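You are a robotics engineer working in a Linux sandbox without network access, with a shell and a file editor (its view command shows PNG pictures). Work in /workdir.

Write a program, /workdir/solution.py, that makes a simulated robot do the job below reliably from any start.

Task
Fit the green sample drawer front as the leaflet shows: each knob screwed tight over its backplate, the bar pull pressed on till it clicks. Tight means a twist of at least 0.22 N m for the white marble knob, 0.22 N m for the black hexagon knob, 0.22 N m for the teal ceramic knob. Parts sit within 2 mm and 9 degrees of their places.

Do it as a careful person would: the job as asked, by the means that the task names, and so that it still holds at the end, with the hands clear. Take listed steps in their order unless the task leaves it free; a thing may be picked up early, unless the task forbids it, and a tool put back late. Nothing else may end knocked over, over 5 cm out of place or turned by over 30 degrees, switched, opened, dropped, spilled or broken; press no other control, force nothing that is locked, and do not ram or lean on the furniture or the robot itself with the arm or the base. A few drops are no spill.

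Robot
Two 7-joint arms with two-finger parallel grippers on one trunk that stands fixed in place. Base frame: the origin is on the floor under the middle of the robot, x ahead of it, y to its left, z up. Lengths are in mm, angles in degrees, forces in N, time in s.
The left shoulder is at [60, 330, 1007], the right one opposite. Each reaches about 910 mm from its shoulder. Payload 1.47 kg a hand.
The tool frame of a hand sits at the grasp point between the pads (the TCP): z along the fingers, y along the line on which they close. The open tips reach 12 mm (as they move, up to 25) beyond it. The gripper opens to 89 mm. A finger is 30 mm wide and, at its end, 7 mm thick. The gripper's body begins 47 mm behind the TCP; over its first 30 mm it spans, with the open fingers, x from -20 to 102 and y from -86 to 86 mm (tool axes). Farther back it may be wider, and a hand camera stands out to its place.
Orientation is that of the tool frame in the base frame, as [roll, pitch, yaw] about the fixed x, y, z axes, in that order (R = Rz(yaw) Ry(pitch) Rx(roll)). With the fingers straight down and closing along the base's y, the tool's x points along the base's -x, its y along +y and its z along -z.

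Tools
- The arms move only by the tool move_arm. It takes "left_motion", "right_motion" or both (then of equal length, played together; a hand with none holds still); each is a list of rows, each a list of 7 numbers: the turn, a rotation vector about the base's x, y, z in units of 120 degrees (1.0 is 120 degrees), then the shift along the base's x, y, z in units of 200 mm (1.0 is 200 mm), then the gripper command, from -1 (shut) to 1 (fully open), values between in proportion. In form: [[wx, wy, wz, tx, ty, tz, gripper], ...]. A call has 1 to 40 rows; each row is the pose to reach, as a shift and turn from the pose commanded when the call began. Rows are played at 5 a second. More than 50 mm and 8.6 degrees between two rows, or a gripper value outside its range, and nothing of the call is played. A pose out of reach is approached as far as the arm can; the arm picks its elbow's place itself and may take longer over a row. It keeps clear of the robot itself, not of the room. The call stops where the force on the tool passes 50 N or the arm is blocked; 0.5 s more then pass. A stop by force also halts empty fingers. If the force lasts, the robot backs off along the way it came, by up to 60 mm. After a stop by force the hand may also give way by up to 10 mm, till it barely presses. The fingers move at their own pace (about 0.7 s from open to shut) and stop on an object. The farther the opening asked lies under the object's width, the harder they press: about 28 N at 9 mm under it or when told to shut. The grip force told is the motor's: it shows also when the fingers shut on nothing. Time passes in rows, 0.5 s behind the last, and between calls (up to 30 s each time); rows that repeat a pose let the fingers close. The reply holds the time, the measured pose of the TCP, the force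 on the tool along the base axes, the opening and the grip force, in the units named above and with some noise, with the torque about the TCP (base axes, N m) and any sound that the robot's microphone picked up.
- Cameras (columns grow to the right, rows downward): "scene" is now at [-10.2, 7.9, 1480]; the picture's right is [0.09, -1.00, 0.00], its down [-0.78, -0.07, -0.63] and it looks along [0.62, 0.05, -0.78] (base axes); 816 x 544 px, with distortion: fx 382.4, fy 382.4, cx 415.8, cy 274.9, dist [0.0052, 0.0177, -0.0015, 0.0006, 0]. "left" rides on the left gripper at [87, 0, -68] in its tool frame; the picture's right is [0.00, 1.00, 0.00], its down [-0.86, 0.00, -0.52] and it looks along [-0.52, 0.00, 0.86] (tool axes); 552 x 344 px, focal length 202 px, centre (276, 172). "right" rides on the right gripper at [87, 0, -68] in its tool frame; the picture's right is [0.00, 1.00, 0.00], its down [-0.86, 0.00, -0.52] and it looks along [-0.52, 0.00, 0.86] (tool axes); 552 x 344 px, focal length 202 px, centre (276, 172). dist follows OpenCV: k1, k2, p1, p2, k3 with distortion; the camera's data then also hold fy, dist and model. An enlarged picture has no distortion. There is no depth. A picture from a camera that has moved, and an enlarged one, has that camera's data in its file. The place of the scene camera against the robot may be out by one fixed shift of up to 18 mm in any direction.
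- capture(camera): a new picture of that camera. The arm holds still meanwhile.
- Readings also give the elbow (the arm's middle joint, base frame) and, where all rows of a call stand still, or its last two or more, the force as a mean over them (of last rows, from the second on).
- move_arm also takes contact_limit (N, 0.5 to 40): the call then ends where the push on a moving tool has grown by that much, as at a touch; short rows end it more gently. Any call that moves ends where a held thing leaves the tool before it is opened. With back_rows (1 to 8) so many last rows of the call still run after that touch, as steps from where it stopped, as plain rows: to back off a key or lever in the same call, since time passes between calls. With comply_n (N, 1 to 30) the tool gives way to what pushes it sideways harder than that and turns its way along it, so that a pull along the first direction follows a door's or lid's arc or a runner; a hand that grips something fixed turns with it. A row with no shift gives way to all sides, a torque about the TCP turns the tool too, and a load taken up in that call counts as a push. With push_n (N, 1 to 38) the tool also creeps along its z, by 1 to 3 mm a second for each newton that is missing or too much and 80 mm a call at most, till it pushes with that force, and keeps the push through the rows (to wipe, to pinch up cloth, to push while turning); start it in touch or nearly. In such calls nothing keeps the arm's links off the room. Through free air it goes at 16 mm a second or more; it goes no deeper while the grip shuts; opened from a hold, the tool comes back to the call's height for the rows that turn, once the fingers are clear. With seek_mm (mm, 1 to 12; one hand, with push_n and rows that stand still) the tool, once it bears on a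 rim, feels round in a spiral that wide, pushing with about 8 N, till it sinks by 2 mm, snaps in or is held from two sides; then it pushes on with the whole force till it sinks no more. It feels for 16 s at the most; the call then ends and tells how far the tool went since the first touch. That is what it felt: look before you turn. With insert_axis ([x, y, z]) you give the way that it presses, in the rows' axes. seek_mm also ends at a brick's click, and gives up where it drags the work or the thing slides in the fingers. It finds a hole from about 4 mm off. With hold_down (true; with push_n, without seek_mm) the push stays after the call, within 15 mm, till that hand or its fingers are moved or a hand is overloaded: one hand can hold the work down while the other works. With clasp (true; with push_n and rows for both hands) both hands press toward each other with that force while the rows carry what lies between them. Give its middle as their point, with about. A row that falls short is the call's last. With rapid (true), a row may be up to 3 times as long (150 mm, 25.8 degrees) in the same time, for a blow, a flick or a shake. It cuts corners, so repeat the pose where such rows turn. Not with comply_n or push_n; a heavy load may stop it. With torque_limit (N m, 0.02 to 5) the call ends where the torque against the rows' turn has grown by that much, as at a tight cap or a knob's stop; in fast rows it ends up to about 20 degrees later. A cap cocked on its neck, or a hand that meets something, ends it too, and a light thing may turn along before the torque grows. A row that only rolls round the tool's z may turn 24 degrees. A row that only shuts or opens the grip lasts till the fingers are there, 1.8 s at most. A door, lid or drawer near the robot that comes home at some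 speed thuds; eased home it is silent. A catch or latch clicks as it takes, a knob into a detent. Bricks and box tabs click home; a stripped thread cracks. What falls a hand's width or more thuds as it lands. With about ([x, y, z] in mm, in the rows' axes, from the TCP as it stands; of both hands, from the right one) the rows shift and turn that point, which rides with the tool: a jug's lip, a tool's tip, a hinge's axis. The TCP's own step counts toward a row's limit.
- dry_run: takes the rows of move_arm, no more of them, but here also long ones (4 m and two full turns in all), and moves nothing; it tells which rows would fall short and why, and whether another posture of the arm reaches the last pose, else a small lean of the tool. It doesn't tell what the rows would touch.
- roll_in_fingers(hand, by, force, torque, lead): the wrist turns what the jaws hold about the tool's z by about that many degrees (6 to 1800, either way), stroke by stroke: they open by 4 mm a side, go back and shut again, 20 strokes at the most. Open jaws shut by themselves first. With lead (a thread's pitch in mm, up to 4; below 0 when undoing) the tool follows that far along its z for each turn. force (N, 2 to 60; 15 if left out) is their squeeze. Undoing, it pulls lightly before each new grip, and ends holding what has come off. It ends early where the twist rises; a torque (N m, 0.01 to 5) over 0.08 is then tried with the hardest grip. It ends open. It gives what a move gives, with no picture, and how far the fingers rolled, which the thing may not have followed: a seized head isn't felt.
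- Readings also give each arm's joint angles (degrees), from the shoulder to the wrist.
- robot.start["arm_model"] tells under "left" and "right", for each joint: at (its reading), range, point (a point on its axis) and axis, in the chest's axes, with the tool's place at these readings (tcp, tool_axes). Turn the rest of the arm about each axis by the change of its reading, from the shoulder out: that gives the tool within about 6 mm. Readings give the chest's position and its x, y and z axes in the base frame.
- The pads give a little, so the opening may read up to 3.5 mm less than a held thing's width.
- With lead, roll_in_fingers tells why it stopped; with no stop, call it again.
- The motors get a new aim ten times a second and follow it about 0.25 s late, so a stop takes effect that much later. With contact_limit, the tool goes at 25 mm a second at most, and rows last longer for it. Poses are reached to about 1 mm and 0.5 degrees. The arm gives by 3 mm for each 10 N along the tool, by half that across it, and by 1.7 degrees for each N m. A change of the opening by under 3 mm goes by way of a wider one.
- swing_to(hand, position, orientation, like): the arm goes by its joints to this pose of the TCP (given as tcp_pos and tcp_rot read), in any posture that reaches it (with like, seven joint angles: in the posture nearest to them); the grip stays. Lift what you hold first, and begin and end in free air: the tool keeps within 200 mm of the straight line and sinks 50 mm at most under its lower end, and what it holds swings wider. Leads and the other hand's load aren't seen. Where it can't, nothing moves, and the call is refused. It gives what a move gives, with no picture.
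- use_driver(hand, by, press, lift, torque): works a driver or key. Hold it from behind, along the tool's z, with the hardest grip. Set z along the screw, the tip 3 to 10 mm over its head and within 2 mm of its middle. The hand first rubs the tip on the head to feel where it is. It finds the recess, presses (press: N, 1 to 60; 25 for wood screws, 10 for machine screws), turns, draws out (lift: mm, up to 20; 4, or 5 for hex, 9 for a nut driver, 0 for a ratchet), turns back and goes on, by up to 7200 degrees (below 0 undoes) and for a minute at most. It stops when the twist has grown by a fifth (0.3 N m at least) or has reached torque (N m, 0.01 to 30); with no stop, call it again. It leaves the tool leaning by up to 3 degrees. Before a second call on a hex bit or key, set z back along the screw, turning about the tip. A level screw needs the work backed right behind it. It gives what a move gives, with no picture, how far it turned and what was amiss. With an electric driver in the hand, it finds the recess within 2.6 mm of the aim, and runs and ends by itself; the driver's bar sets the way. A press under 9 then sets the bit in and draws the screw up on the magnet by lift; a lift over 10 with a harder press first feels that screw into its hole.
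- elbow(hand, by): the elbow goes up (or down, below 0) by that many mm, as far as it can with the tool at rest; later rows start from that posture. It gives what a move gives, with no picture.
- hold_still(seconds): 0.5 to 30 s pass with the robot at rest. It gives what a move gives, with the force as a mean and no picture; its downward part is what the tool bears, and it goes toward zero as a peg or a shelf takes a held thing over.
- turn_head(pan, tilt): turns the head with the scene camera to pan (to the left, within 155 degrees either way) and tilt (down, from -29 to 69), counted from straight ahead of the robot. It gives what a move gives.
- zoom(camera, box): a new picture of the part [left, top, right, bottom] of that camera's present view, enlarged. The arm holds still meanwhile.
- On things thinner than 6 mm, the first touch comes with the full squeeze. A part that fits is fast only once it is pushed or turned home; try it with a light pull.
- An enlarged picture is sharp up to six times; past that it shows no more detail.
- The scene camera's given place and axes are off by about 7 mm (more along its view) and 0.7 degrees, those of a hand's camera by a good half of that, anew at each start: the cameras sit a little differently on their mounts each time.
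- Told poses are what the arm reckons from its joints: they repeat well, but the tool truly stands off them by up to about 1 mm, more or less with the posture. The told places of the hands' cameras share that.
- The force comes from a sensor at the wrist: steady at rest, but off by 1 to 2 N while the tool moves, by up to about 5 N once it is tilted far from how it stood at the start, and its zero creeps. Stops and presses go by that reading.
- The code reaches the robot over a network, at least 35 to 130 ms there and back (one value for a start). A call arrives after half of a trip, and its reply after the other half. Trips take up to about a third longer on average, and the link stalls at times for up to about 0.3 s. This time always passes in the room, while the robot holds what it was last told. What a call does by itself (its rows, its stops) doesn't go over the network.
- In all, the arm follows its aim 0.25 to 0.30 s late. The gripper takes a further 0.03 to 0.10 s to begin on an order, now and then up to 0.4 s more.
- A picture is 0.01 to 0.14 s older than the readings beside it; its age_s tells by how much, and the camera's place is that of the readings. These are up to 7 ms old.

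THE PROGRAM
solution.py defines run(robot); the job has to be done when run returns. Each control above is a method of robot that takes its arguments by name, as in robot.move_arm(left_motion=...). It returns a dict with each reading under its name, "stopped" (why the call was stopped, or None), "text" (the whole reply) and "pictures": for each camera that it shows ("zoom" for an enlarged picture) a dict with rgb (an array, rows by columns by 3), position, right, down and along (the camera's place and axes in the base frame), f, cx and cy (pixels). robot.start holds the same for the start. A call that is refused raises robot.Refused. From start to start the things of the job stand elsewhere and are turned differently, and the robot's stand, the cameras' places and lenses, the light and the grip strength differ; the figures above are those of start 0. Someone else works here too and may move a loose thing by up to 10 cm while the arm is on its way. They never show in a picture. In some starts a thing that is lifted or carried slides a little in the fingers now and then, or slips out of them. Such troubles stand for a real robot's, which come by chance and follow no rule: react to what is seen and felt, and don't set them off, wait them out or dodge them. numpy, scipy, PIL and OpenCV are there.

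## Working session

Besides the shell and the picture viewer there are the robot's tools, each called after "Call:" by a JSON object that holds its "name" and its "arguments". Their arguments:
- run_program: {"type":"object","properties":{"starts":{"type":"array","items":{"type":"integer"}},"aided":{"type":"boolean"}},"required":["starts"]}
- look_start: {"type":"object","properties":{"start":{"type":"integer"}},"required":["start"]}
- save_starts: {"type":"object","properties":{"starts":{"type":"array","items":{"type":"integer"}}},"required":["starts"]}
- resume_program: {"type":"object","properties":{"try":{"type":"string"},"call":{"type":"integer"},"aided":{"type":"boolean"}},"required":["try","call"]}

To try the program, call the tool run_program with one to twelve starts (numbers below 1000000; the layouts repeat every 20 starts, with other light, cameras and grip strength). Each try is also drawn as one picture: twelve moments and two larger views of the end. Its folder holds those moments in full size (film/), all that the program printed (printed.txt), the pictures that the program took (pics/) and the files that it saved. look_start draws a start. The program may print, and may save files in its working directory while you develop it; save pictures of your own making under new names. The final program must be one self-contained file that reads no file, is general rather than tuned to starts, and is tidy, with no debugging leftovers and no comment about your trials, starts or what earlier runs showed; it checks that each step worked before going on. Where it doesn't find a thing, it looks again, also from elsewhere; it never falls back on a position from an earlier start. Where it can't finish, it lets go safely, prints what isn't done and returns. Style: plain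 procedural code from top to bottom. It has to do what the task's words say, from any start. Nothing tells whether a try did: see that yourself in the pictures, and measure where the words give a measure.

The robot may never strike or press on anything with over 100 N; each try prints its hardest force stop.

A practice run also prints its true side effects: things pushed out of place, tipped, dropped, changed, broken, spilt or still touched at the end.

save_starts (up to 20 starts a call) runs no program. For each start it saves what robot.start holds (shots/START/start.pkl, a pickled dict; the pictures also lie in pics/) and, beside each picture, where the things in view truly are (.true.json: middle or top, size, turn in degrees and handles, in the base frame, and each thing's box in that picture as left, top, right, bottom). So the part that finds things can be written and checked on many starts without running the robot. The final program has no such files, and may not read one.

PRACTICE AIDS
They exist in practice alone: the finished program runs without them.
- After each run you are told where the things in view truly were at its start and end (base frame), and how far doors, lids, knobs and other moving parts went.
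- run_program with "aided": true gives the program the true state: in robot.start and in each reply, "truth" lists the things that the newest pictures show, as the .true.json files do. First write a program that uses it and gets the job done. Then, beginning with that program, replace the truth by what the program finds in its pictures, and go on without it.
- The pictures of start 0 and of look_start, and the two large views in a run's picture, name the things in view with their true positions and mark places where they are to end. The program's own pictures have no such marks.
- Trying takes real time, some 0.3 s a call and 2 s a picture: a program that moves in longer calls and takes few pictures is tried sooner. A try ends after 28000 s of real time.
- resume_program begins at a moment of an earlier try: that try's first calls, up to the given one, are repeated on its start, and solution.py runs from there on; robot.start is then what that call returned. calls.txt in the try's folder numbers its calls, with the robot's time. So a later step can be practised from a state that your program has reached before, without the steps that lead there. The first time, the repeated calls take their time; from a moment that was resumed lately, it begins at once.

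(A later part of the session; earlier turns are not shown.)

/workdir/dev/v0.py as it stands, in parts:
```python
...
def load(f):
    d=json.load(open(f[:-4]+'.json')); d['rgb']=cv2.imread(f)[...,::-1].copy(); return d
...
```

```bash
cd /workdir; ls; ls dev runs | head -80; cat dev/lib0.py; cat dev/v0.py
```

```text
dev
pics
runs
shots
solution.py
src
start0
dev:
cal1.py
e1.py
e2.py
e3.py
e4.py
e5.py
fitdims.py
kin.py
lib0.py
m1.py
mont.py
v0.py

runs:
002_start1
003_start1
004_start1
005_start1
006_start1
007_start11
007_start13
007_start16
007_start17
007_start19
007_start3
007_start6
007_start8
import numpy as np, json, pickle
from scipy.spatial.transform import Rotation as Rot
np.set_printoptions(precision=2,suppress=True,linewidth=160)
S={}
def init(robot):
    S['r']=robot.start; S['grip']={'left':1.0,'right':1.0}
def pose(h):
    r=S['r']; return np.array(r[h+'_tcp_pos'],float),Rot.from_euler('xyz',r[h+'_tcp_rot'],degrees=True).as_matrix()
def down(yaw,pitch=0): return Rot.from_euler('xyz',[180,pitch,yaw],degrees=True).as_matrix()
def gcmd(w): return float(np.clip(w/89*2-1,-1,1))
def brief(h,tag=''):
    r=S['r']; print(tag,'t',r['time'],r[h+'_tcp_pos'],r[h+'_tcp_rot'],'F',r[h+'_force'],'M',r[h+'_moment'],'o',r[h+'_opening'],r[h+'_finger_force'],'stop',r['stopped'],'|',[l for l in r['text'].split('\n') if not l.startswith(('left_','right_','chest','head','time'))])
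def move(robot,h,p=None,R=None,w=None,step=40,hold=0,**kw):
    p0,R0=pose(h)
    if w is not None: S['grip'][h]=gcmd(w)
    d=np.zeros(3) if p is None else np.array(p,float)-p0
    rv=np.zeros(3) if R is None else np.degrees(Rot.from_matrix(R@R0.T).as_rotvec())
    n=int(max(1,np.ceil(np.linalg.norm(d)/step),np.ceil(np.linalg.norm(rv)/8)))
    n=min(n,40-hold)
    rows=[[*(rv*k/n/120),*(d*k/n/200),S['grip'][h]] for k in list(range(1,n+1))+[n]*hold]
    S['r']=robot.move_arm(**{h+'_motion':[[float(x) for x in r] for r in rows]},**kw)
    return S['r']
def swing(robot,h,p,R,like=None):
    kw={} if like is None else {'like':like}
    S['r']=robot.swing_to(hand=h,position=[float(x) for x in p],orientation=[float(x) for x in Rot.from_matrix(R).as_euler('xyz',degrees=True)],**kw)
    return S['r']
def campose(h):
    p,R=pose(h)
    a=np.radians(31.1)
    return p+R@[87,0,-68],R@np.array([[0,1,0],[-np.cos(a),0,-np.sin(a)],[-np.sin(a),0,np.cos(a)]]).T
def zoom_at(robot,h,P,half):
    c,Rc=campose(h); v=Rc.T@(np.array(P)-c); u=202.4*v[:2]/v[2]+[276,172]
    hh=max(half*202.4/v[2],344/12); hw=hh*552/344
    u=np.clip(u,[hw,hh],[552-hw,344-hh])
    return robot.zoom(camera=h,box=[float(u[0]-hw),float(u[1]-hh),float(u[0]+hw),float(u[1]+hh)])
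def ext(w): return float(np.interp(w,[0,15,25,35,45,55,70,89],[24.8,25.2,25,24.4,23.5,22.1,18.6,12]))
def truth(robot,name,cams=('scene','left','right')):
    for c in cams:
        r=robot.capture(camera=c)
        for t in r.get('truth',[]):
            if name in t['name']: return t
def short(h,tag=''):
    r=S['r']; print(tag,'t',r['time'],r[h+'_tcp_pos'],r[h+'_tcp_rot'],'F',r[h+'_force'],'M',r[h+'_moment'],'o',r[h+'_opening'],r[h+'_finger_force'],'|',[l for l in r['text'].split('\n') if not l.startswith(('left_','right_','chest','head','time','left joints','right joints'))], {k:v for k,v in r.items() if not k.startswith(('left_','right_','chest','head','time','text','truth','pictures','stopped'))})
import numpy as np, json, cv2, glob
from scipy.spatial.transform import Rotation as Rot
from scipy.optimize import least_squares
from scipy import ndimage as ndi
np.set_printoptions(precision=2,suppress=True,linewidth=160)
def load(f):
    d=json.load(open(f[:-4]+'.json')); d['rgb']=cv2.imread(f)[...,::-1].copy(); return d
def cam(p,fix=np.zeros(6)):
    R=np.array([p['right'],p['down'],p['along']],float).T
    R=Rot.from_matrix(R).as_matrix()
    return dict(c=np.array(p['position'])+R@fix[:3],R=R@Rot.from_rotvec(np.radians(fix[3:])).as_matrix(),f=p['f'],pp=np.array([p['cx'],p['cy']])-0.5,rgb=p['rgb'])
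def proj(C,P):
    v=(np.asarray(P,float)-C['c'])@C['R']; return C['f']*v[...,:2]/v[...,2:]+C['pp']
def ray(C,uv):
    uv=np.asarray(uv,float); return np.concatenate([(uv-C['pp'])/C['f'],np.ones(uv.shape[:-1]+(1,))],-1)@C['R'].T
def onplane(C,uv,z):
    d=ray(C,uv); return C['c']+d*((z-C['c'][2])/d[...,2:])
def samp(img,uv):
    return ndi.map_coordinates(img,[uv[...,1],uv[...,0]],order=1,mode='nearest')
def rect(C,cx,cy,z,half,s):
    g=np.arange(-half,half+1e-6,1/s); X,Y=np.meshgrid(cx-g,cy-g,indexing='ij')
    uv=proj(C,np.stack([X,Y,X*0+z],-1)).astype(np.float32)
    return cv2.remap(C['rgb'],uv[...,0],uv[...,1],cv2.INTER_CUBIC)
```

```bash
cd /workdir; cat dev/e4.py; cat dev/e5.py; cat dev/cal1.py; cat dev/fitdims.py; cat dev/kin.py
```

```text
def run(robot):
    init(robot)
    swing(robot,'left',[450,400,950],down(0),like=[0,0,0,120,0,60,0])
    swing(robot,'right',[450,-400,950],down(0),like=[0,0,0,120,0,60,0])
    B=np.array([615,0,764.])
    for name,w,yaw,sy,h in (('round',52,-90,115,'left'),('nickel',40,0,0,'left'),('copper',50,-90,-115,'left')):
        t=truth(robot,name); P=t['centre']; y0=yaw+t['yaw']+90
        if name=='copper': sy=-115
        z=755.7+ext(w)
        move(robot,h,[P[0],P[1],830],down(y0),w=w+14); move(robot,h,[P[0],P[1],z],down(y0),step=15); short(h,'at')
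        move(robot,h,w=0,hold=3); short(h,'grip')
        move(robot,h,[P[0],P[1],830],step=20); short(h,'lift')
        T=B+[33,sy,0]
        if name=='copper':
            move(robot,h,[450,50,830],down(-90)); move(robot,h,[450,50,770]); move(robot,h,[450,50,755],step=2,contact_limit=4); short(h,'table'); move(robot,h,w=w+14,hold=2); move(robot,h,[450,50,830]); move(robot,h,[450,400,900])
            h='right'; yaw=90
            t=truth(robot,name); print(t); P=t['centre']; y0=yaw+((t['yaw']+45)%90-45); z=740.7+ext(w)
            move(robot,h,[P[0],P[1],830],down(y0),w=w+14); move(robot,h,[P[0],P[1],z],down(y0),step=15); short(h,'at')
            move(robot,h,w=0,hold=3); short(h,'grip')
            move(robot,h,[P[0],P[1],830],step=20); short(h,'lift')
        move(robot,h,[T[0],T[1],830],down(yaw)); move(robot,h,[T[0],T[1],786+ext(w)],down(yaw)); short(h,'hover')
        robot.capture(camera=h); r=zoom_at(robot,h,[T[0],T[1],785],40); print([t for t in r['truth'] if name in t['name']])
        move(robot,h,[T[0],T[1],760+ext(w)],step=2,contact_limit=6); short(h,'down')
        move(robot,h,w=w+14,hold=2); move(robot,h,[T[0],T[1],830]); r=zoom_at(robot,h,[T[0],T[1],769],40); print([t for t in r['truth'] if name in t['name']])
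    move(robot,'right',[500,-350,900],down(0))
    for name,w,sy in (('white',34,115),('black',32,0),('teal',35,-115)):
        h='right'
        t=truth(robot,name); P=t['centre']; y0=((t['yaw']+30)%60-30) if name=='black' else 0
        z=753+ext(w)
        move(robot,h,[P[0],P[1],840],down(y0),w=w+20); move(robot,h,[P[0],P[1],z],down(y0),step=15); short(h,'at')
        move(robot,h,w=0,hold=3); short(h,'grip')
        move(robot,h,[P[0],P[1],850],step=20); short(h,'lift')
        T=B+[33,sy,0]
        if name=='white':
            move(robot,h,[450,50,850],down(0)); move(robot,h,[450,50,z+5]); move(robot,h,[450,50,z-5],step=2,contact_limit=4); short(h,'table'); move(robot,h,w=w+20,hold=2); move(robot,h,[450,50,850]); move(robot,h,[450,-400,900])
            h='left'
            t=truth(robot,name); print(t); P=t['centre']
            move(robot,h,[P[0],P[1],840],down(0),w=w+20); move(robot,h,[P[0],P[1],z],down(0),step=15); short(h,'at')
            move(robot,h,w=0,hold=3); short(h,'grip')
            move(robot,h,[P[0],P[1],850],step=20); short(h,'lift')
        move(robot,h,[T[0],T[1],850],down(0)); move(robot,h,[T[0],T[1],z+46],down(0)); short(h,'hover')
        robot.capture(camera=h); r=zoom_at(robot,h,[T[0],T[1],795],30); print([t for t in r['truth'] if name in t['name']])
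        move(robot,h,[T[0],T[1],z+26],step=2,contact_limit=6); short(h,'down')
        r=zoom_at(robot,h,[T[0],T[1],785],30); print([t for t in r['truth'] if name in t['name']])
        for k in range(6):
            S['r']=robot.roll_in_fingers(hand=h,by=720,lead=1.0,torque=0.3); short(h,'roll')
            r=zoom_at(robot,h,[T[0],T[1],785],30); print([t for t in r['truth'] if name in t['name']])
            if S['r']['stopped']: break
        move(robot,h,w=w+20,hold=2); move(robot,h,[T[0],T[1],860]); move(robot,h,[450,400 if h=='left' else -400,900],down(0))
    h='right'
    t=truth(robot,'bar'); P=t['centre']; y0=(t['yaw']+90)%180-90; y0=y0+180 if y0<-30 else y0
    z=761+ext(14)
    move(robot,h,[P[0],P[1],840],down(y0),w=40); move(robot,h,[P[0],P[1],z],down(y0),step=15); short(h,'at')
    move(robot,h,w=0,hold=3); short(h,'grip')
    move(robot,h,[P[0],P[1],860],step=20); short(h,'lift')
    T=B+[-48,0,0]
    move(robot,h,[T[0],T[1],860],down(90)); move(robot,h,[T[0],T[1],z+41],down(90)); short(h,'hover')
    robot.capture(camera=h); r=zoom_at(robot,h,[T[0],T[1],795],60); print([t for t in r['truth'] if 'bar' in t['name']])
    move(robot,h,[T[0],T[1],z+22],step=2,contact_limit=6); short(h,'down')
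    r=zoom_at(robot,h,[T[0],T[1],785],60); print([t for t in r['truth'] if 'bar' in t['name']])
    for k in (15,25,35):
        move(robot,h,push_n=k,hold=8); short(h,'push')
    r=zoom_at(robot,h,[T[0],T[1],785],60); print([t for t in r['truth'] if 'bar' in t['name']])
    move(robot,h,w=40,hold=2); move(robot,h,[T[0],T[1],880]); move(robot,h,[450,-400,900],down(0))
    print(robot.capture(camera='scene')['truth'])
def scene_zoom(robot,pic,P,half):
    R=np.array([pic['right'],pic['down'],pic['along']]).T; v=(np.array(P)-pic['position'])@R
    u=pic['f']*v[:2]/v[2]+[pic['cx'],pic['cy']]; hw=half*pic['f']/v[2]; hh=hw*2/3
    u=np.clip(u,[hw,hh],[816-hw,544-hh])
    return robot.zoom(camera='scene',box=[float(u[0]-hw),float(u[1]-hh),float(u[0]+hw),float(u[1]+hh)])
def run(robot):
    init(robot); log=[]
    T={}
    def note(r,tag):
        for t in r.get('truth',[]): T[t['name']]=t
        log.append((tag,r['pictures'],dict(T),dict(S['r'])))
    swing(robot,'left',[340,430,1120],down(0),like=[-20,-20,0,110,0,90,-20])
    r=swing(robot,'right',[340,-430,1120],down(0),like=[-20,-20,0,110,0,90,20]); print(r['left_joint angles'],r['right_joint angles'])
    r=robot.turn_head(pan=0,tilt=48); S['r']=r
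    r=robot.capture(camera='scene'); note(r,'scene'); pic=r['pictures']['scene']
    B=np.array(T['round brass backplate']['centre'])+[-45,-253,7]
    def survey(tag):
        for dy in (380,0,-380): note(scene_zoom(robot,pic,B+[60,dy,0],350),tag)
    survey('survey')
    for h,sg in (('left',1),('right',-1)):
        P=B+[-50,sg*40,115]
        for yaw in (-80*sg,0,80*sg):
            move(robot,h,P,down(yaw-25*sg)); note(robot.capture(camera=h),'cal')
        move(robot,h,P+[0,0,-50],down(0)); note(robot.capture(camera=h),'cal'); note(zoom_at(robot,h,B+[-40,110,0],50),'calzoom')
        for n,t in list(T.items()):
            if ('plate' in n)==(h=='left') and 'front' not in n and 'leaflet' not in n:
                P=np.array(t['centre']); Q=P+[0,0,75]; Q[0]=min(Q[0],730)
                move(robot,h,Q,down(0)); note(zoom_at(robot,h,P,75 if 'bar' in n else 50),'look '+n)
        if h=='right':
            r=robot.dry_run(right_motion=[[0,0,0,0,0,0,1],[0,0,0,3,0,0,1]]); print({k:v for k,v in r.items() if k!='truth'})
            r=robot.dry_run(right_motion=[[0,0,0,0,0,0.1,1]]); print({k:v for k,v in r.items() if k!='truth'})
            rng=np.random.default_rng(int(abs(T['white marble knob']['centre'][1])))
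            for k,(n,w) in enumerate((('white marble knob',34),('black hexagon knob',32),('teal ceramic knob',35),('brass bar pull',14))):
                t=T[n]; P=np.array(t['centre'])
                if P[0]>750: continue
                yaw=(t['yaw']+90)%180-90 if w==14 else (t['yaw']+30)%60-30
                move(robot,h,[P[0],P[1],840],down(yaw),w=w+16); move(robot,h,[P[0],P[1],(761 if w==14 else 753)+ext(w)],step=15); move(robot,h,w=0,hold=3); move(robot,h,[P[0],P[1],830])
                move(robot,h,[450,-250+90*k if w>14 else -380,830],down(rng.uniform(-90,90))); note(zoom_at(robot,h,pose(h)[0]+[0,0,-20],60 if w==14 else 30),'held '+n)
                p,R=pose(h); lean=Rot.from_euler('y' if w>14 else 'x',rng.uniform(30,50),degrees=True).as_matrix()
                move(robot,h,[p[0],p[1],800+(15 if w==14 else 0)],R@lean); move(robot,h,w=w+25,hold=3); move(robot,h,[p[0],p[1],870],down(0))
            S['r']=robot.hold_still(seconds=4)
        move(robot,h,[340,430*sg,1120],down(0))
    note(robot.capture(camera='scene'),'scene2'); 
    for dy in (0,-380): note(scene_zoom(robot,pic,B+[-40,dy,0],350),'survey2')
    for n,t in list(T.items()):
        if 'knob' in n or 'bar' in n:
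            P=np.array(t['centre']); Q=P+[0,0,85]; Q[0]=min(Q[0],730)
            if P[2]>700: move(robot,'right',Q,down(0)); note(zoom_at(robot,'right',P,75 if 'bar' in n else 50),'look2 '+n)
    pickle.dump(log,open('log.pkl','wb'))
from v0 import *
pics=[load(f) for f in sorted(glob.glob('/workdir/runs/004_start1/pics/0*_left.png'))[1:]]
def border(x):
    a,b=x[10],x[11]
    t=np.linspace(-.96,.96,60)
    P=np.r_[np.c_[t*0+a,t*b],np.c_[t*0-a,t*b],np.c_[t*a,t*0+b][::2],np.c_[t*a,t*0-b][::2]]
    T=np.r_[np.tile([0,1,0],(120,1)),np.tile([1,0,0],(60,1))]
    R=Rot.from_euler('z',x[9],degrees=True).as_matrix()
    return np.c_[P,P[:,0]*0]@R.T+x[6:9],T@R.T
x=np.r_[np.zeros(6),615,0,760,0,78,173.]
for rad in (10,5,3,2,2):
    obs=[]
    for p in pics:
        C=cam(p,x[:6]); P,T=border(x); uv=proj(C,P); t=proj(C,P+T)-uv; n=t[:,::-1]*[1,-1]; n/=np.linalg.norm(n,axis=1)[:,None]
        im=p['rgb'].astype(float); Y=im[...,0]-0.5*im[...,2]
        Y=ndi.gaussian_filter(Y,0.9)-ndi.gaussian_filter(Y,2.5)
        s=np.arange(-rad,rad+.01,.1); v=samp(Y,uv[:,None]+s[None,:,None]*n[:,None]); k=v.argmax(1)
        ok=(v.max(1)>12)&(k>0)&(k<len(s)-1)&(uv>4).all(1)&(uv<[548,340]).all(1)
        obs.append((ok,uv+s[k,None]*n,n))
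    def f(x):
        P,_=border(x)
        return np.concatenate([((proj(cam(p,x[:6]),P)-q)*n).sum(1)[ok] for p,(ok,q,n) in zip(pics,obs)]+[[(x[8]-759.5)*100]])
    r=least_squares(f,x,loss='soft_l1',f_scale=.3); x=r.x; print(x,len(r.fun),np.std(r.fun),np.median(abs(r.fun)))
np.save('/tmp/fixL.npy',x)
print(np.sqrt(np.diag(np.linalg.inv(r.jac.T@r.jac)))*.2)
from v0 import *
from scipy.spatial import ConvexHull
import sys
def lathe(profile,sides=32,phase=0,at=0):
    a=np.radians(phase)+np.arange(sides)*2*np.pi/sides
    return np.array([(at+r*np.cos(t),r*np.sin(t),z) for r,z in profile for t in a])
def block(hx,hy,z0,z1,b):
    return np.array([(sx*(hx-dx),sy*(hy-dy),z) for sx in(-1,1) for sy in(-1,1) for dx,dy,zs in((0,b,(z0+b,z1-b)),(b,0,(z0+b,z1-b)),(b,b,(z0,z1))) for z in zs])
def steps(xs,ys,z):
    q=[(xs[0],ys[0]),(xs[1],ys[0]),(xs[1],ys[1]),(xs[2],ys[1]),(xs[2],ys[2])]
    q=q+[(-x,y) for x,y in q[::-1]]; q=q+[(-x,-y) for x,y in q]
    return np.array([(x,y,z) for x,y in q])
def model(name,p):
    if name=='white': return [lathe([(p[0],0),(p[0],p[1])]),lathe([(17-p[2],p[1]),(17,p[1]+p[2]),(17,p[3]-p[4]),(17-p[4]*.3,p[3]-p[4]*.3),(17-p[4],p[3])])],[]
    if name=='teal': return [lathe([(11,0),(11,14)]),lathe([(p[0],14),(p[1],p[2]),(p[3],p[4]),(p[3],p[5]),(p[6],p[7]),(p[8],33)])],[]
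    if name=='black': return [lathe([(11,0),(11,14)]),lathe([(p[0],14),(p[1],p[2]),(p[1],p[3]),(p[4],32)],6,30)],[]
    if name=='bar': return [block(65,p[0],p[1],p[2],p[3])]+[lathe(pr,at=s*p[9]) for s in(-1,1) for pr in([(p[4],0),(p[4],p[5]),(p[6],p[7])],[(p[6],p[7]),(p[6],p[1])])],[]
    hole=lambda h:lathe([(h*2**.5,5)],4,45)
    if name=='round': return [lathe([(p[4]-p[0],0),(p[4],p[0]),(p[4],5-p[0]),(p[4]-p[0],5)])],[lathe([(p[1],5)]),lathe([(p[2],5)]),hole(p[3])]
    k=1/np.cos(np.pi/8)
    if name=='copper': return [lathe([((p[4]-p[0])*k,0),(p[4]*k,p[0]),(p[4]*k,5-p[0]),((p[4]-p[0])*k,5)],8,22.5)],[lathe([(p[1]*k,5)],8,22.5),lathe([(p[2]*k,5)],8,22.5),hole(p[3])]
    if name=='nickel':
        xs=np.array([38,p[4],p[5]]);ys=np.array([p[6],p[7],20])
        return [block(x,y,0,5,p[0]) for x,y in zip(xs,ys)],[steps(xs-p[1],ys-p[1],5),steps(xs-p[2],ys-p[2],5),hole(p[3])]
def samples(C,solids,marks,R,t,step=1.0):
    eye=(C['c']-t)@R; out=[]
    planes=[ConvexHull(s).equations for s in solids]
    loops=[(i,cv2.convexHull(proj(C,s@R.T+t).astype(np.float32),returnPoints=False)[:,0]) for i,s in enumerate(solids)]+[(len(solids)+i,np.arange(len(m))) for i,m in enumerate(marks)]
    al=solids+marks
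    for i,idx in loops:
        for a,b in zip(idx,np.roll(idx,-1)):
            L=np.linalg.norm(al[i][a]-al[i][b]); n=max(1,int(L/step))
            for u in (np.arange(n)+.5)/n:
                P=al[i][a]*(1-u)+al[i][b]*u; hid=False
                if i<len(solids):
                  for j,E in enumerate(planes):
                    if j==i: continue
                    d0=E[:,:3]@P+E[:,3]-.15; dd=E[:,:3]@(eye-P)
                    tt=-d0/np.where(abs(dd)<1e-9,1e-9,dd)
                    if max(0,tt[dd<0].max())<min(1,tt[dd>=0].min()): hid=True
                if not hid: out.append((i,a,b,u))
    return out
def pts(al,S): return np.array([al[i][a]*(1-u)+al[i][b]*u for i,a,b,u in S]),np.array([al[i][b]-al[i][a] for i,a,b,u in S])
def fit(name,p0,views,sig=1.0,init_rad=30):
    p=np.array(p0,float); n=len(p)
    x=np.r_[p,np.zeros(6*len(views))]
    def pose(x,k):
        _,P,yaw=views[k]; v=x[n+6*k:n+6*k+6]
        return Rot.from_rotvec(np.radians(v[3:])).as_matrix()@Rot.from_euler('z',yaw,degrees=True).as_matrix(),np.array(P)+v[:3]
    G=[]
    for C,_,_ in views:
        im=C['rgb'].astype(float); m=im.mean(2,keepdims=True); im=(im-m)*2+m*.5; G.append([(ndi.gaussian_filter(im[...,c],1.0,order=(0,1)),ndi.gaussian_filter(im[...,c],1.0,order=(1,0))) for c in range(3)])
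    def resp(k,q,nn): return np.sqrt(sum((samp(gx,q)*nn[...,0]+samp(gy,q)*nn[...,1])**2 for gx,gy in G[k]))
    for it,rad in enumerate((0,8,6,4,3,2,2,2)):
        so,ma=model(name,x[:n]); obs=[]
        for k,(C,_,_) in enumerate(views):
            R,t=pose(x,k); S=samples(C,so,ma,R,t); P,T=pts(so+ma,S); T/=np.linalg.norm(T,axis=1)[:,None]
            uv=proj(C,P@R.T+t); d=proj(C,(P+.1*T)@R.T+t)-uv; nn=d[:,::-1]*[1,-1]; nn/=np.linalg.norm(nn,axis=1)[:,None]
            if it==0:
                g=np.arange(-init_rad*2,init_rad*2+1,2.); sh=np.stack(np.meshgrid(g,g),-1).reshape(-1,2)
                v=resp(k,uv[None]+sh[:,None],nn[None]); b=sh[(v/(v+3)).mean(1).argmax()]
                x[n+6*k:n+6*k+3]+=onplane(C,proj(C,t)+b,t[2])-t; continue
            s=np.arange(-rad,rad+.01,.2); v=resp(k,uv[:,None]+s[None,:,None]*nn[:,None],nn[:,None])
            kk=(v*np.exp(-.5*(s/rad)**2)).argmax(1); ok=(v.max(1)>1.5)&(kk>0)&(kk<len(s)-1)&(uv>3).all(1)&(uv<np.array(C['rgb'].shape[1::-1])-4).all(1)
            obs.append((S,ok,uv+s[kk,None]*nn,nn))
        if it==0: continue
        def f(x):
            so,ma=model(name,x[:n]); r=[(x[:n]-p)/(sig if it>2 else .05)]
            for k,(S,ok,q,nn) in enumerate(obs):
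                R,t=pose(x,k); P,_=pts(so+ma,S); r.append(((proj(views[k][0],P@R.T+t)-q)*nn).sum(1)[ok]); r.append(x[n+6*k:n+6*k+6]/[8,8,.05,.2,.2,5])
            return np.concatenate(r)
        r=least_squares(f,x,loss='soft_l1',f_scale=.5,max_nfev=8); x=r.x
    print(name,x[:n],'med',np.median(abs(r.fun))); print(x[n:].reshape(-1,6))
    ims=[]
    so,ma=model(name,x[:n])
    for k,(C,_,_) in enumerate(views):
        R,t=pose(x,k); P,_=pts(so+ma,samples(C,so,ma,R,t)); I=C['rgb'].copy()
        for u,v in np.round(proj(C,P@R.T+t)).astype(int):
            if 0<=v<I.shape[0] and 0<=u<I.shape[1]: I[v:v+2,u:u+2]=(255,0,255)
        ims.append(I[:344,:552])
    return ims
fl=np.load('/tmp/fixL.npy')[:6]
L=lambda r,n,f=np.zeros(6):cam(load(glob.glob(f'/workdir/runs/{r}_start1/pics/{n}_*.png')[0]),f)
ims=[]
if sys.argv[1]=='a':
  ims+=fit('teal',[12,16.5,16,17.5,17.5,27,15.5,29.5,8.5],[(L('004','043'),(662,-297,736.8),0),(L('003','068'),(662,-297,735.3),0)])
  ims+=fit('black',[15,18.5,16,29,10.5],[(L('004','039'),(569,-461,736.8),12),(L('003','065'),(569,-461,735.3),12)])
else:
  ims+=fit('round',[.4,23.5,22.5,5.3,26],[(L('004','024',fl),(660,253,750.2),0),(L('003','051',fl),(660,253,750.2),0),(L('003','054',fl),(660,253,750.2),0)])
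  ims+=fit('copper',[.4,22.5,21.5,5.3,25],[(L('004','026',fl),(661,324,750.2),-5),(L('003','056',fl),(661,324,750.2),-5)])
while len(ims)%3: ims.append(ims[0]*0)
cv2.imwrite(f'/tmp/{sys.argv[1]}.png',np.vstack([np.hstack(ims[k:k+3]) for k in range(0,len(ims),3)])[...,::-1])
import numpy as np, pickle
from scipy.spatial.transform import Rotation as Rot
from scipy.optimize import least_squares
def fk(m,q):
    R=np.eye(3);t=np.zeros(3);pts=[]
    for a,p,q0,qi in zip(m['axis'],m['point'],m['at'],q):
        a=np.array(a);a=a/np.linalg.norm(a);p=np.array(p)
        pts.append(R@p+t)
        Ri=Rot.from_rotvec(a*np.radians(qi-q0)).as_matrix()
        t=t+R@(p-Ri@p);R=R@Ri
    return R@np.array(m['tcp'])+t+[0,0,1007], R@np.array(m['tool_axes']).T, np.array(pts)+[0,0,1007]
def ik(m,p,R,q0):
    def f(q):
        P,Q,_=fk(m,q)
        return np.r_[P-p,Rot.from_matrix(Q@R.T).as_rotvec()*300,(q-q0)*0.002]
    rg=np.array(m['range'])
    r=least_squares(f,q0,bounds=(rg[:,0],rg[:,1]))
    return r.x,np.linalg.norm(r.fun[:6])
def down(yaw): return Rot.from_euler('xyz',[180,0,yaw],degrees=True).as_matrix()
if __name__=='__main__':
    s=pickle.load(open('/workdir/shots/0/start.pkl','rb'))
    np.set_printoptions(precision=1,suppress=True)
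    for h,sg in(('left',1),('right',-1)):
        m=s['arm_model'][h]
        print(h,fk(m,[0,0,0,90,0,90,0]))
        for z in (780,800,850,900):
          for r in (650,700,710,720,730):
            q,e=ik(m,np.array([60+r,330*sg,z]),down(0),np.array([0,30,0,120,0,90,0.]))
            print(z,r,q,round(e,1))
```

View /workdir/start0/pics/000_scene.png

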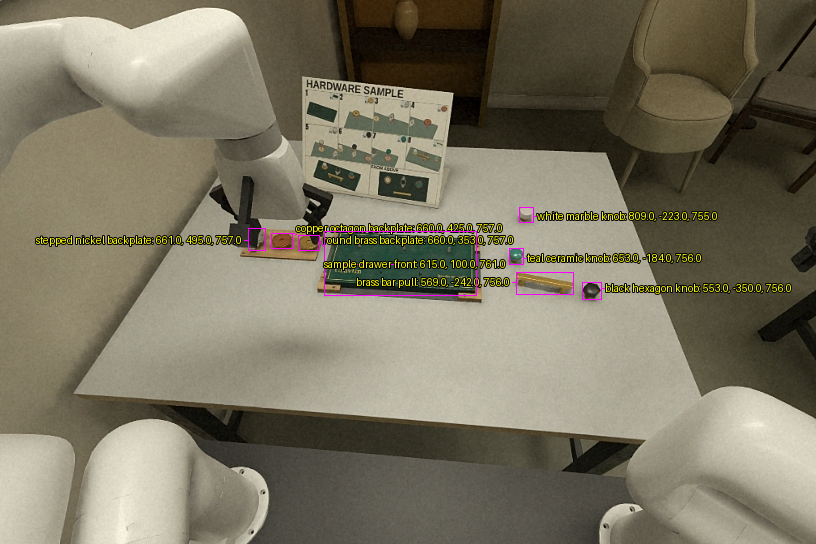

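```bash
cd /workdir; cat > dev/dump.py <<'EOF'
import pickle,sys,cv2,numpy as np
L=pickle.load(open(f'/workdir/runs/007_start{sys.argv[1]}/log.pkl','rb'))
for i,(tag,p,T,r) in enumerate(L):
    for k,v in p.items(): print(i,tag,k,v['rgb'].shape,round(v['f']),round(v['cx']),round(v['cy']),[kk for kk in v if kk not in('rgb','f','cx','cy','position','right','down','along')])
for n,t in L[-1][2].items(): print(t)
EOF
python3 dev/dump.py 3; ls runs/007_start3/pics | head -80; python3 - <<'EOF'
import json
for s in range(20):
    T=json.load(open(f'/workdir/shots/{s}/pics/'+[f for f in __import__('os').listdir(f'/workdir/shots/{s}/pics') if 'scene.true' in f][0]))
    T=T if isinstance(T,list) else T.get('things',T)
    print(s,[(t['name'][:6],[round(x) for x in t['centre'][:2]],round(t.get('yaw',0))) for t in T if 'plate' not in t['name']])
EOF
```

```text
0 scene scene (544, 816, 3) 381 416 275 ['fy', 'dist', 'model', 'age_s']
1 survey zoom (542, 816, 3) 1151 1018 295 ['age_s']
2 survey zoom (542, 816, 3) 1151 583 296 ['age_s']
3 survey zoom (542, 816, 3) 1152 144 296 ['age_s']
4 cal left (344, 552, 3) 202 276 172 ['age_s']
5 cal left (344, 552, 3) 202 276 172 ['age_s']
6 cal left (344, 552, 3) 202 276 172 ['age_s']
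7 cal left (344, 552, 3) 202 276 172 ['age_s']
8 calzoom zoom (344, 552, 3) 528 517 184 ['age_s']
9 look round brass backplate zoom (344, 552, 3) 576 275 166 ['age_s']
10 look stepped nickel backplate zoom (344, 552, 3) 578 281 171 ['age_s']
11 look copper octagon backplate zoom (344, 552, 3) 575 273 172 ['age_s']
12 cal right (344, 552, 3) 202 276 172 ['age_s']
13 cal right (344, 552, 3) 202 276 172 ['age_s']
14 cal right (344, 552, 3) 202 276 172 ['age_s']
15 cal right (344, 552, 3) 202 276 172 ['age_s']
16 calzoom zoom (344, 552, 3) 530 722 181 ['age_s']
17 look white marble knob zoom (344, 552, 3) 577 274 171 ['age_s']
18 look black hexagon knob zoom (344, 552, 3) 575 280 169 ['age_s']
19 look teal ceramic knob zoom (344, 552, 3) 577 275 169 ['age_s']
20 look brass bar pull zoom (344, 552, 3) 383 278 168 ['age_s']
21 held white marble knob zoom (344, 552, 3) 690 276 5 ['age_s']
22 held black hexagon knob zoom (344, 552, 3) 690 276 6 ['age_s']
23 held teal ceramic knob zoom (344, 552, 3) 690 276 6 ['age_s']
24 held brass bar pull zoom (344, 552, 3) 345 276 89 ['age_s']
25 scene2 scene (544, 816, 3) 381 416 275 ['fy', 'dist', 'model', 'age_s']
26 survey2 zoom (542, 816, 3) 1074 583 210 ['age_s']
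27 survey2 zoom (542, 816, 3) 1074 144 210 ['age_s']
28 look2 white marble knob zoom (344, 552, 3) 607 276 188 ['age_s']
29 look2 black hexagon knob zoom (344, 552, 3) 606 274 190 ['age_s']
30 look2 teal ceramic knob zoom (344, 552, 3) 601 272 189 ['age_s']
31 look2 brass bar pull zoom (344, 552, 3) 405 278 182 ['age_s']
{'name': 'round brass backplate', 'centre': [660.0, 403.0, 757.0], 'size': [52.0, 52.0, 5.0], 'yaw': -90.0, 'tilt': 0, 'foot_top_z': [755.0, 760.0]}
{'name': 'stepped nickel backplate', 'centre': [659.0, 543.0, 757.0], 'size': [40.0, 76.0, 5.0], 'yaw': -85.0, 'tilt': 0, 'foot_top_z': [755.0, 760.0]}
{'name': 'copper octagon backplate', 'centre': [660.0, 475.0, 757.0], 'size': [50.0, 50.0, 5.0], 'yaw': -90.0, 'tilt': 0, 'foot_top_z': [755.0, 760.0]}
{'name': 'white marble knob', 'centre': [551.0, -192.0, 757.0], 'size': [34.0, 34.0, 31.0], 'yaw': 165.0, 'tilt': 93, 'foot_top_z': [736.0, 777.0]}
{'name': 'black hexagon knob', 'centre': [543.0, -229.0, 755.0], 'size': [37.0, 32.0, 32.0], 'yaw': -22.0, 'tilt': 70, 'foot_top_z': [727.0, 783.0]}
{'name': 'teal ceramic knob', 'centre': [391.0, -6.0, 756.0], 'size': [35.0, 35.0, 33.0], 'yaw': -164.0, 'tilt': 70, 'foot_top_z': [734.0, 779.0]}
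{'name': 'brass bar pull', 'centre': [454.0, -381.0, 748.0], 'size': [130.0, 16.0, 33.0], 'yaw': 18.0, 'tilt': 93, 'foot_top_z': [739.0, 757.0]}
{'name': 'sample drawer front', 'centre': [615.0, 150.0, 761.0], 'size': [360.0, 170.0, 38.0], 'yaw': -90.0, 'tilt': 0, 'foot_top_z': [742.0, 779.0]}
{'name': 'leaflet', 'centre': [948.0, 25.0, 873.0], 'size': [420.0, 193.0, 265.0], 'yaw': -96.0, 'tilt': 0, 'foot_top_z': [740.0, 1005.0]}
000_left.json
000_left.png
000_right.json
000_right.png
000_scene.json
000_scene.png
005_scene.json
005_scene.png
006_zoom.json
006_zoom.png
007_zoom.json
007_zoom.png
008_zoom.json
008_zoom.png
010_left.json
010_left.png
013_left.json
013_left.png
015_left.json
015_left.png
018_left.json
018_left.png
019_zoom.json
019_zoom.png
021_zoom.json
021_zoom.png
023_zoom.json
023_zoom.png
026_zoom.json
026_zoom.png
030_right.json
030_right.png
032_right.json
032_right.png
035_right.json
035_right.png
037_right.json
037_right.png
038_zoom.json
038_zoom.png
040_zoom.json
040_zoom.png
043_zoom.json
043_zoom.png
045_zoom.json
045_zoom.png
047_zoom.json
047_zoom.png
057_zoom.json
057_zoom.png
069_zoom.json
069_zoom.png
080_zoom.json
080_zoom.png
091_zoom.json
091_zoom.png
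099_scene.json
099_scene.png
100_zoom.json
100_zoom.png
101_zoom.json
101_zoom.png
103_zoom.json
103_zoom.png
105_zoom.json
105_zoom.png
108_zoom.json
108_zoom.png
110_zoom.json
110_zoom.png
0 [('white ', [809, -223], -97), ('black ', [553, -350], 46), ('teal c', [653, -184], -51), ('brass ', [569, -242], -100), ('sample', [615, 100], -90)]
1 [('white ', [632, -368], -128), ('black ', [569, -461], 12), ('teal c', [662, -297], -61), ('brass ', [496, -272], 131)]
2 [('white ', [835, -291], -128), ('black ', [656, -348], 71), ('teal c', [817, -168], -103), ('brass ', [579, -288], -75), ('sample', [665, 50], -90)]
3 [('white ', [648, -190], -118), ('black ', [550, -232], -50), ('teal c', [653, -108], -93), ('brass ', [467, -137], -58)]
4 [('white ', [718, -241], -156), ('black ', [588, -397], -62), ('teal c', [574, -192], -123), ('brass ', [483, -101], -77), ('sample', [615, 100], -90)]
5 [('white ', [528, -338], -79), ('black ', [749, -349], -3), ('teal c', [617, -252], -112), ('brass ', [406, -200], -79), ('sample', [565, 50], -90)]
6 [('white ', [656, -322], -117), ('black ', [584, -390], -123), ('teal c', [694, -235], 116), ('brass ', [444, -233], -129), ('sample', [615, 0], -90)]
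7 [('white ', [755, -171], -79), ('black ', [566, -270], 82), ('teal c', [774, -105], -96), ('brass ', [519, -207], 173), ('sample', [615, 50], -90)]
8 [('white ', [773, -198], -69), ('black ', [577, -394], 145), ('teal c', [647, -191], -80), ('brass ', [494, -148], -46), ('sample', [615, 100], -90)]
9 [('white ', [753, -238], -61), ('black ', [750, -331], -118), ('teal c', [769, -52], 49), ('brass ', [567, -214], -56), ('sample', [615, 100], -90)]
10 [('white ', [781, -185], -117), ('black ', [579, -255], 52), ('teal c', [652, -205], 37), ('brass ', [467, -236], 54)]
11 [('white ', [808, -352], -107), ('black ', [628, -294], -121), ('teal c', [775, -245], -128), ('brass ', [508, -278], -25), ('sample', [665, 0], -90)]
12 [('white ', [765, -62], -128), ('black ', [582, -329], 129), ('teal c', [654, -134], -79), ('brass ', [467, -178], -58), ('sample', [565, 150], -90)]
13 [('white ', [695, -178], 9), ('black ', [564, -382], -76), ('teal c', [517, -227], -98), ('brass ', [440, -250], -106), ('sample', [565, 50], -90)]
14 [('white ', [593, -207], -113), ('black ', [752, -274], -163), ('teal c', [665, -253], -177), ('brass ', [499, -230], -113)]
15 [('white ', [632, -289], -86), ('black ', [535, -346], -64), ('teal c', [753, -152], -148), ('brass ', [450, -234], -92), ('sample', [565, 50], -90)]
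16 [('white ', [560, -331], 103), ('black ', [732, -389], -159), ('teal c', [683, -314], 25), ('brass ', [477, -339], -56), ('sample', [565, -50], -90)]
17 [('white ', [692, -268], -90), ('black ', [747, -293], 101), ('teal c', [678, -189], -105), ('brass ', [621, -209], -85), ('sample', [665, 100], -90)]
18 [('white ', [650, -285], -104), ('black ', [765, -332], 109), ('teal c', [716, -247], -23), ('brass ', [485, -255], -76), ('sample', [615, 50], -90)]
19 [('white ', [660, -235], 118), ('black ', [551, -364], -63), ('teal c', [664, -142], -84), ('brass ', [515, -226], -106)]
```

```bash
cd /workdir; python3 - <<'EOF'
import pickle,cv2,numpy as np
ims=[]
for s in (3,13):
    L=pickle.load(open(f'/workdir/runs/007_start{s}/log.pkl','rb'))
    row=[]
    for tag,p,T,r in L:
        if tag in('survey','survey2'): row.append(cv2.resize(p['zoom']['rgb'],(816,544)))
    ims.append(np.hstack([row[0],row[2]])); 
cv2.imwrite('/tmp/a.png',np.vstack(ims)[...,::-1])
EOF
```

```text
(no output)
```

View /tmp/a.png

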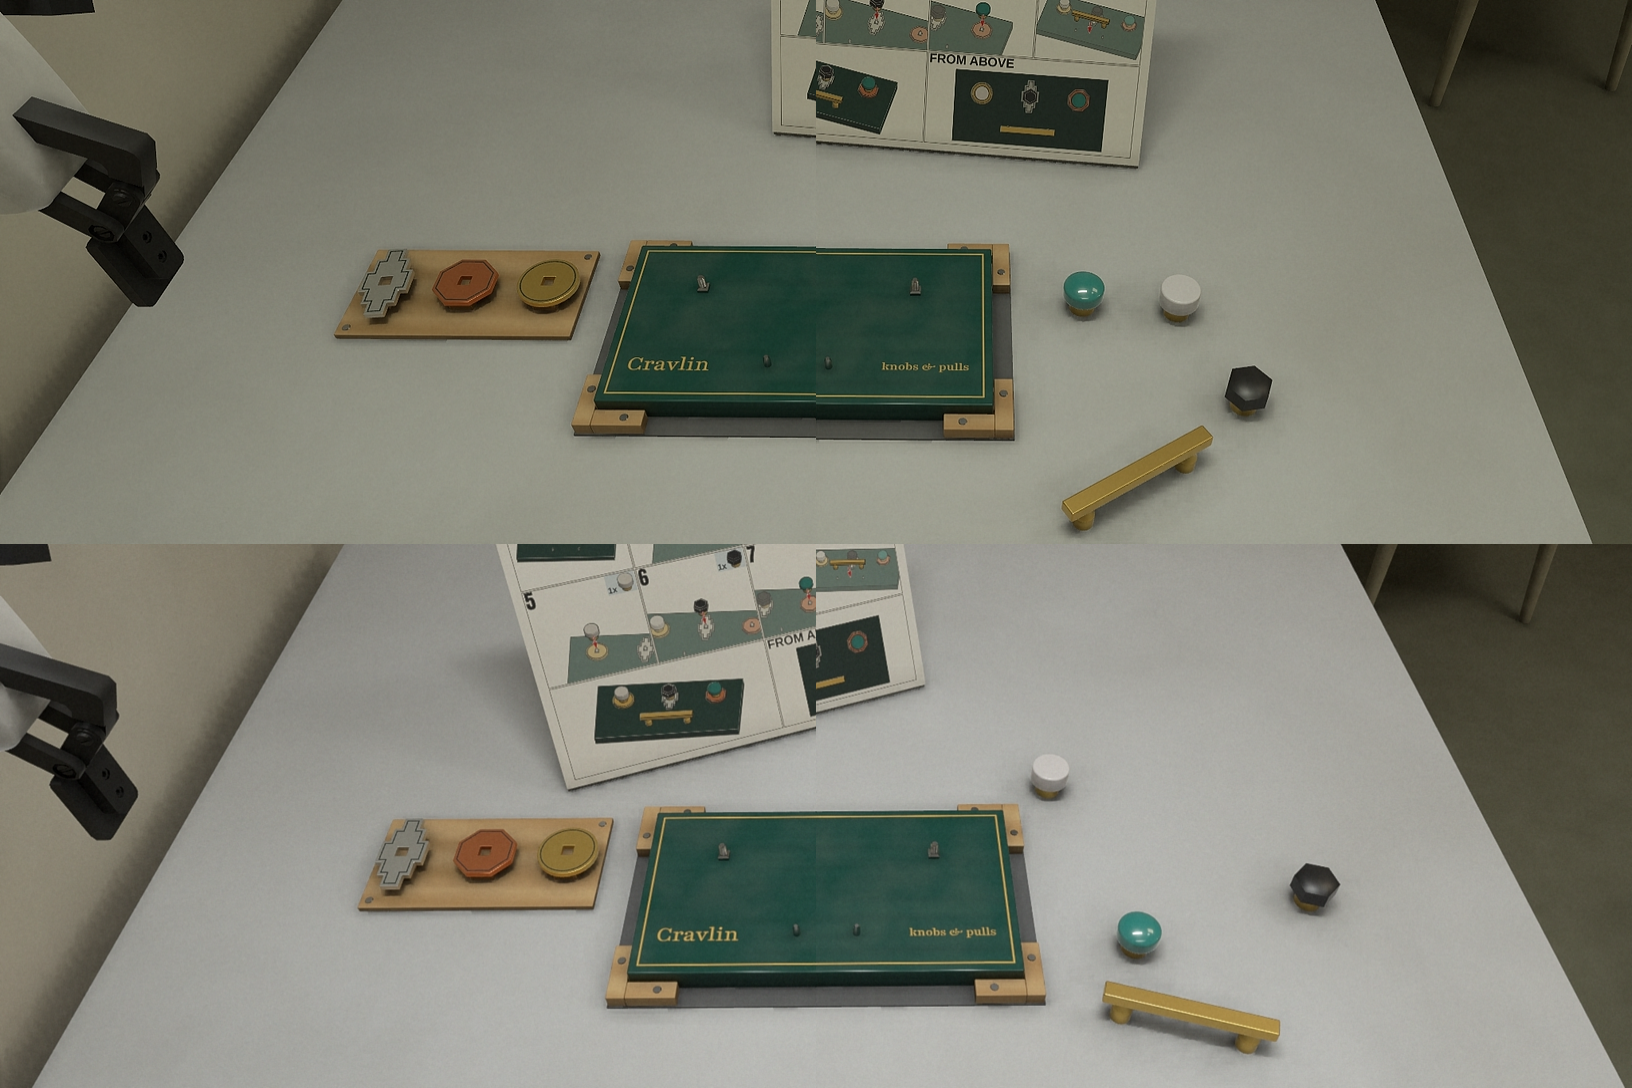

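```bash
cd /workdir; python3 - <<'EOF'
import pickle,cv2,numpy as np
ims=[]
for s in (3,17):
    L=pickle.load(open(f'/workdir/runs/007_start{s}/log.pkl','rb'))
    for tag,p,T,r in L:
        if tag.startswith(('look','held')): ims.append(cv2.resize(p['zoom']['rgb'],(330,206),interpolation=cv2.INTER_AREA))
while len(ims)%5: ims.append(ims[0]*0)
cv2.imwrite('/tmp/a.png',np.vstack([np.hstack(ims[k:k+5]) for k in range(0,len(ims),5)])[...,::-1])
EOF
```

```text
(no output)
```

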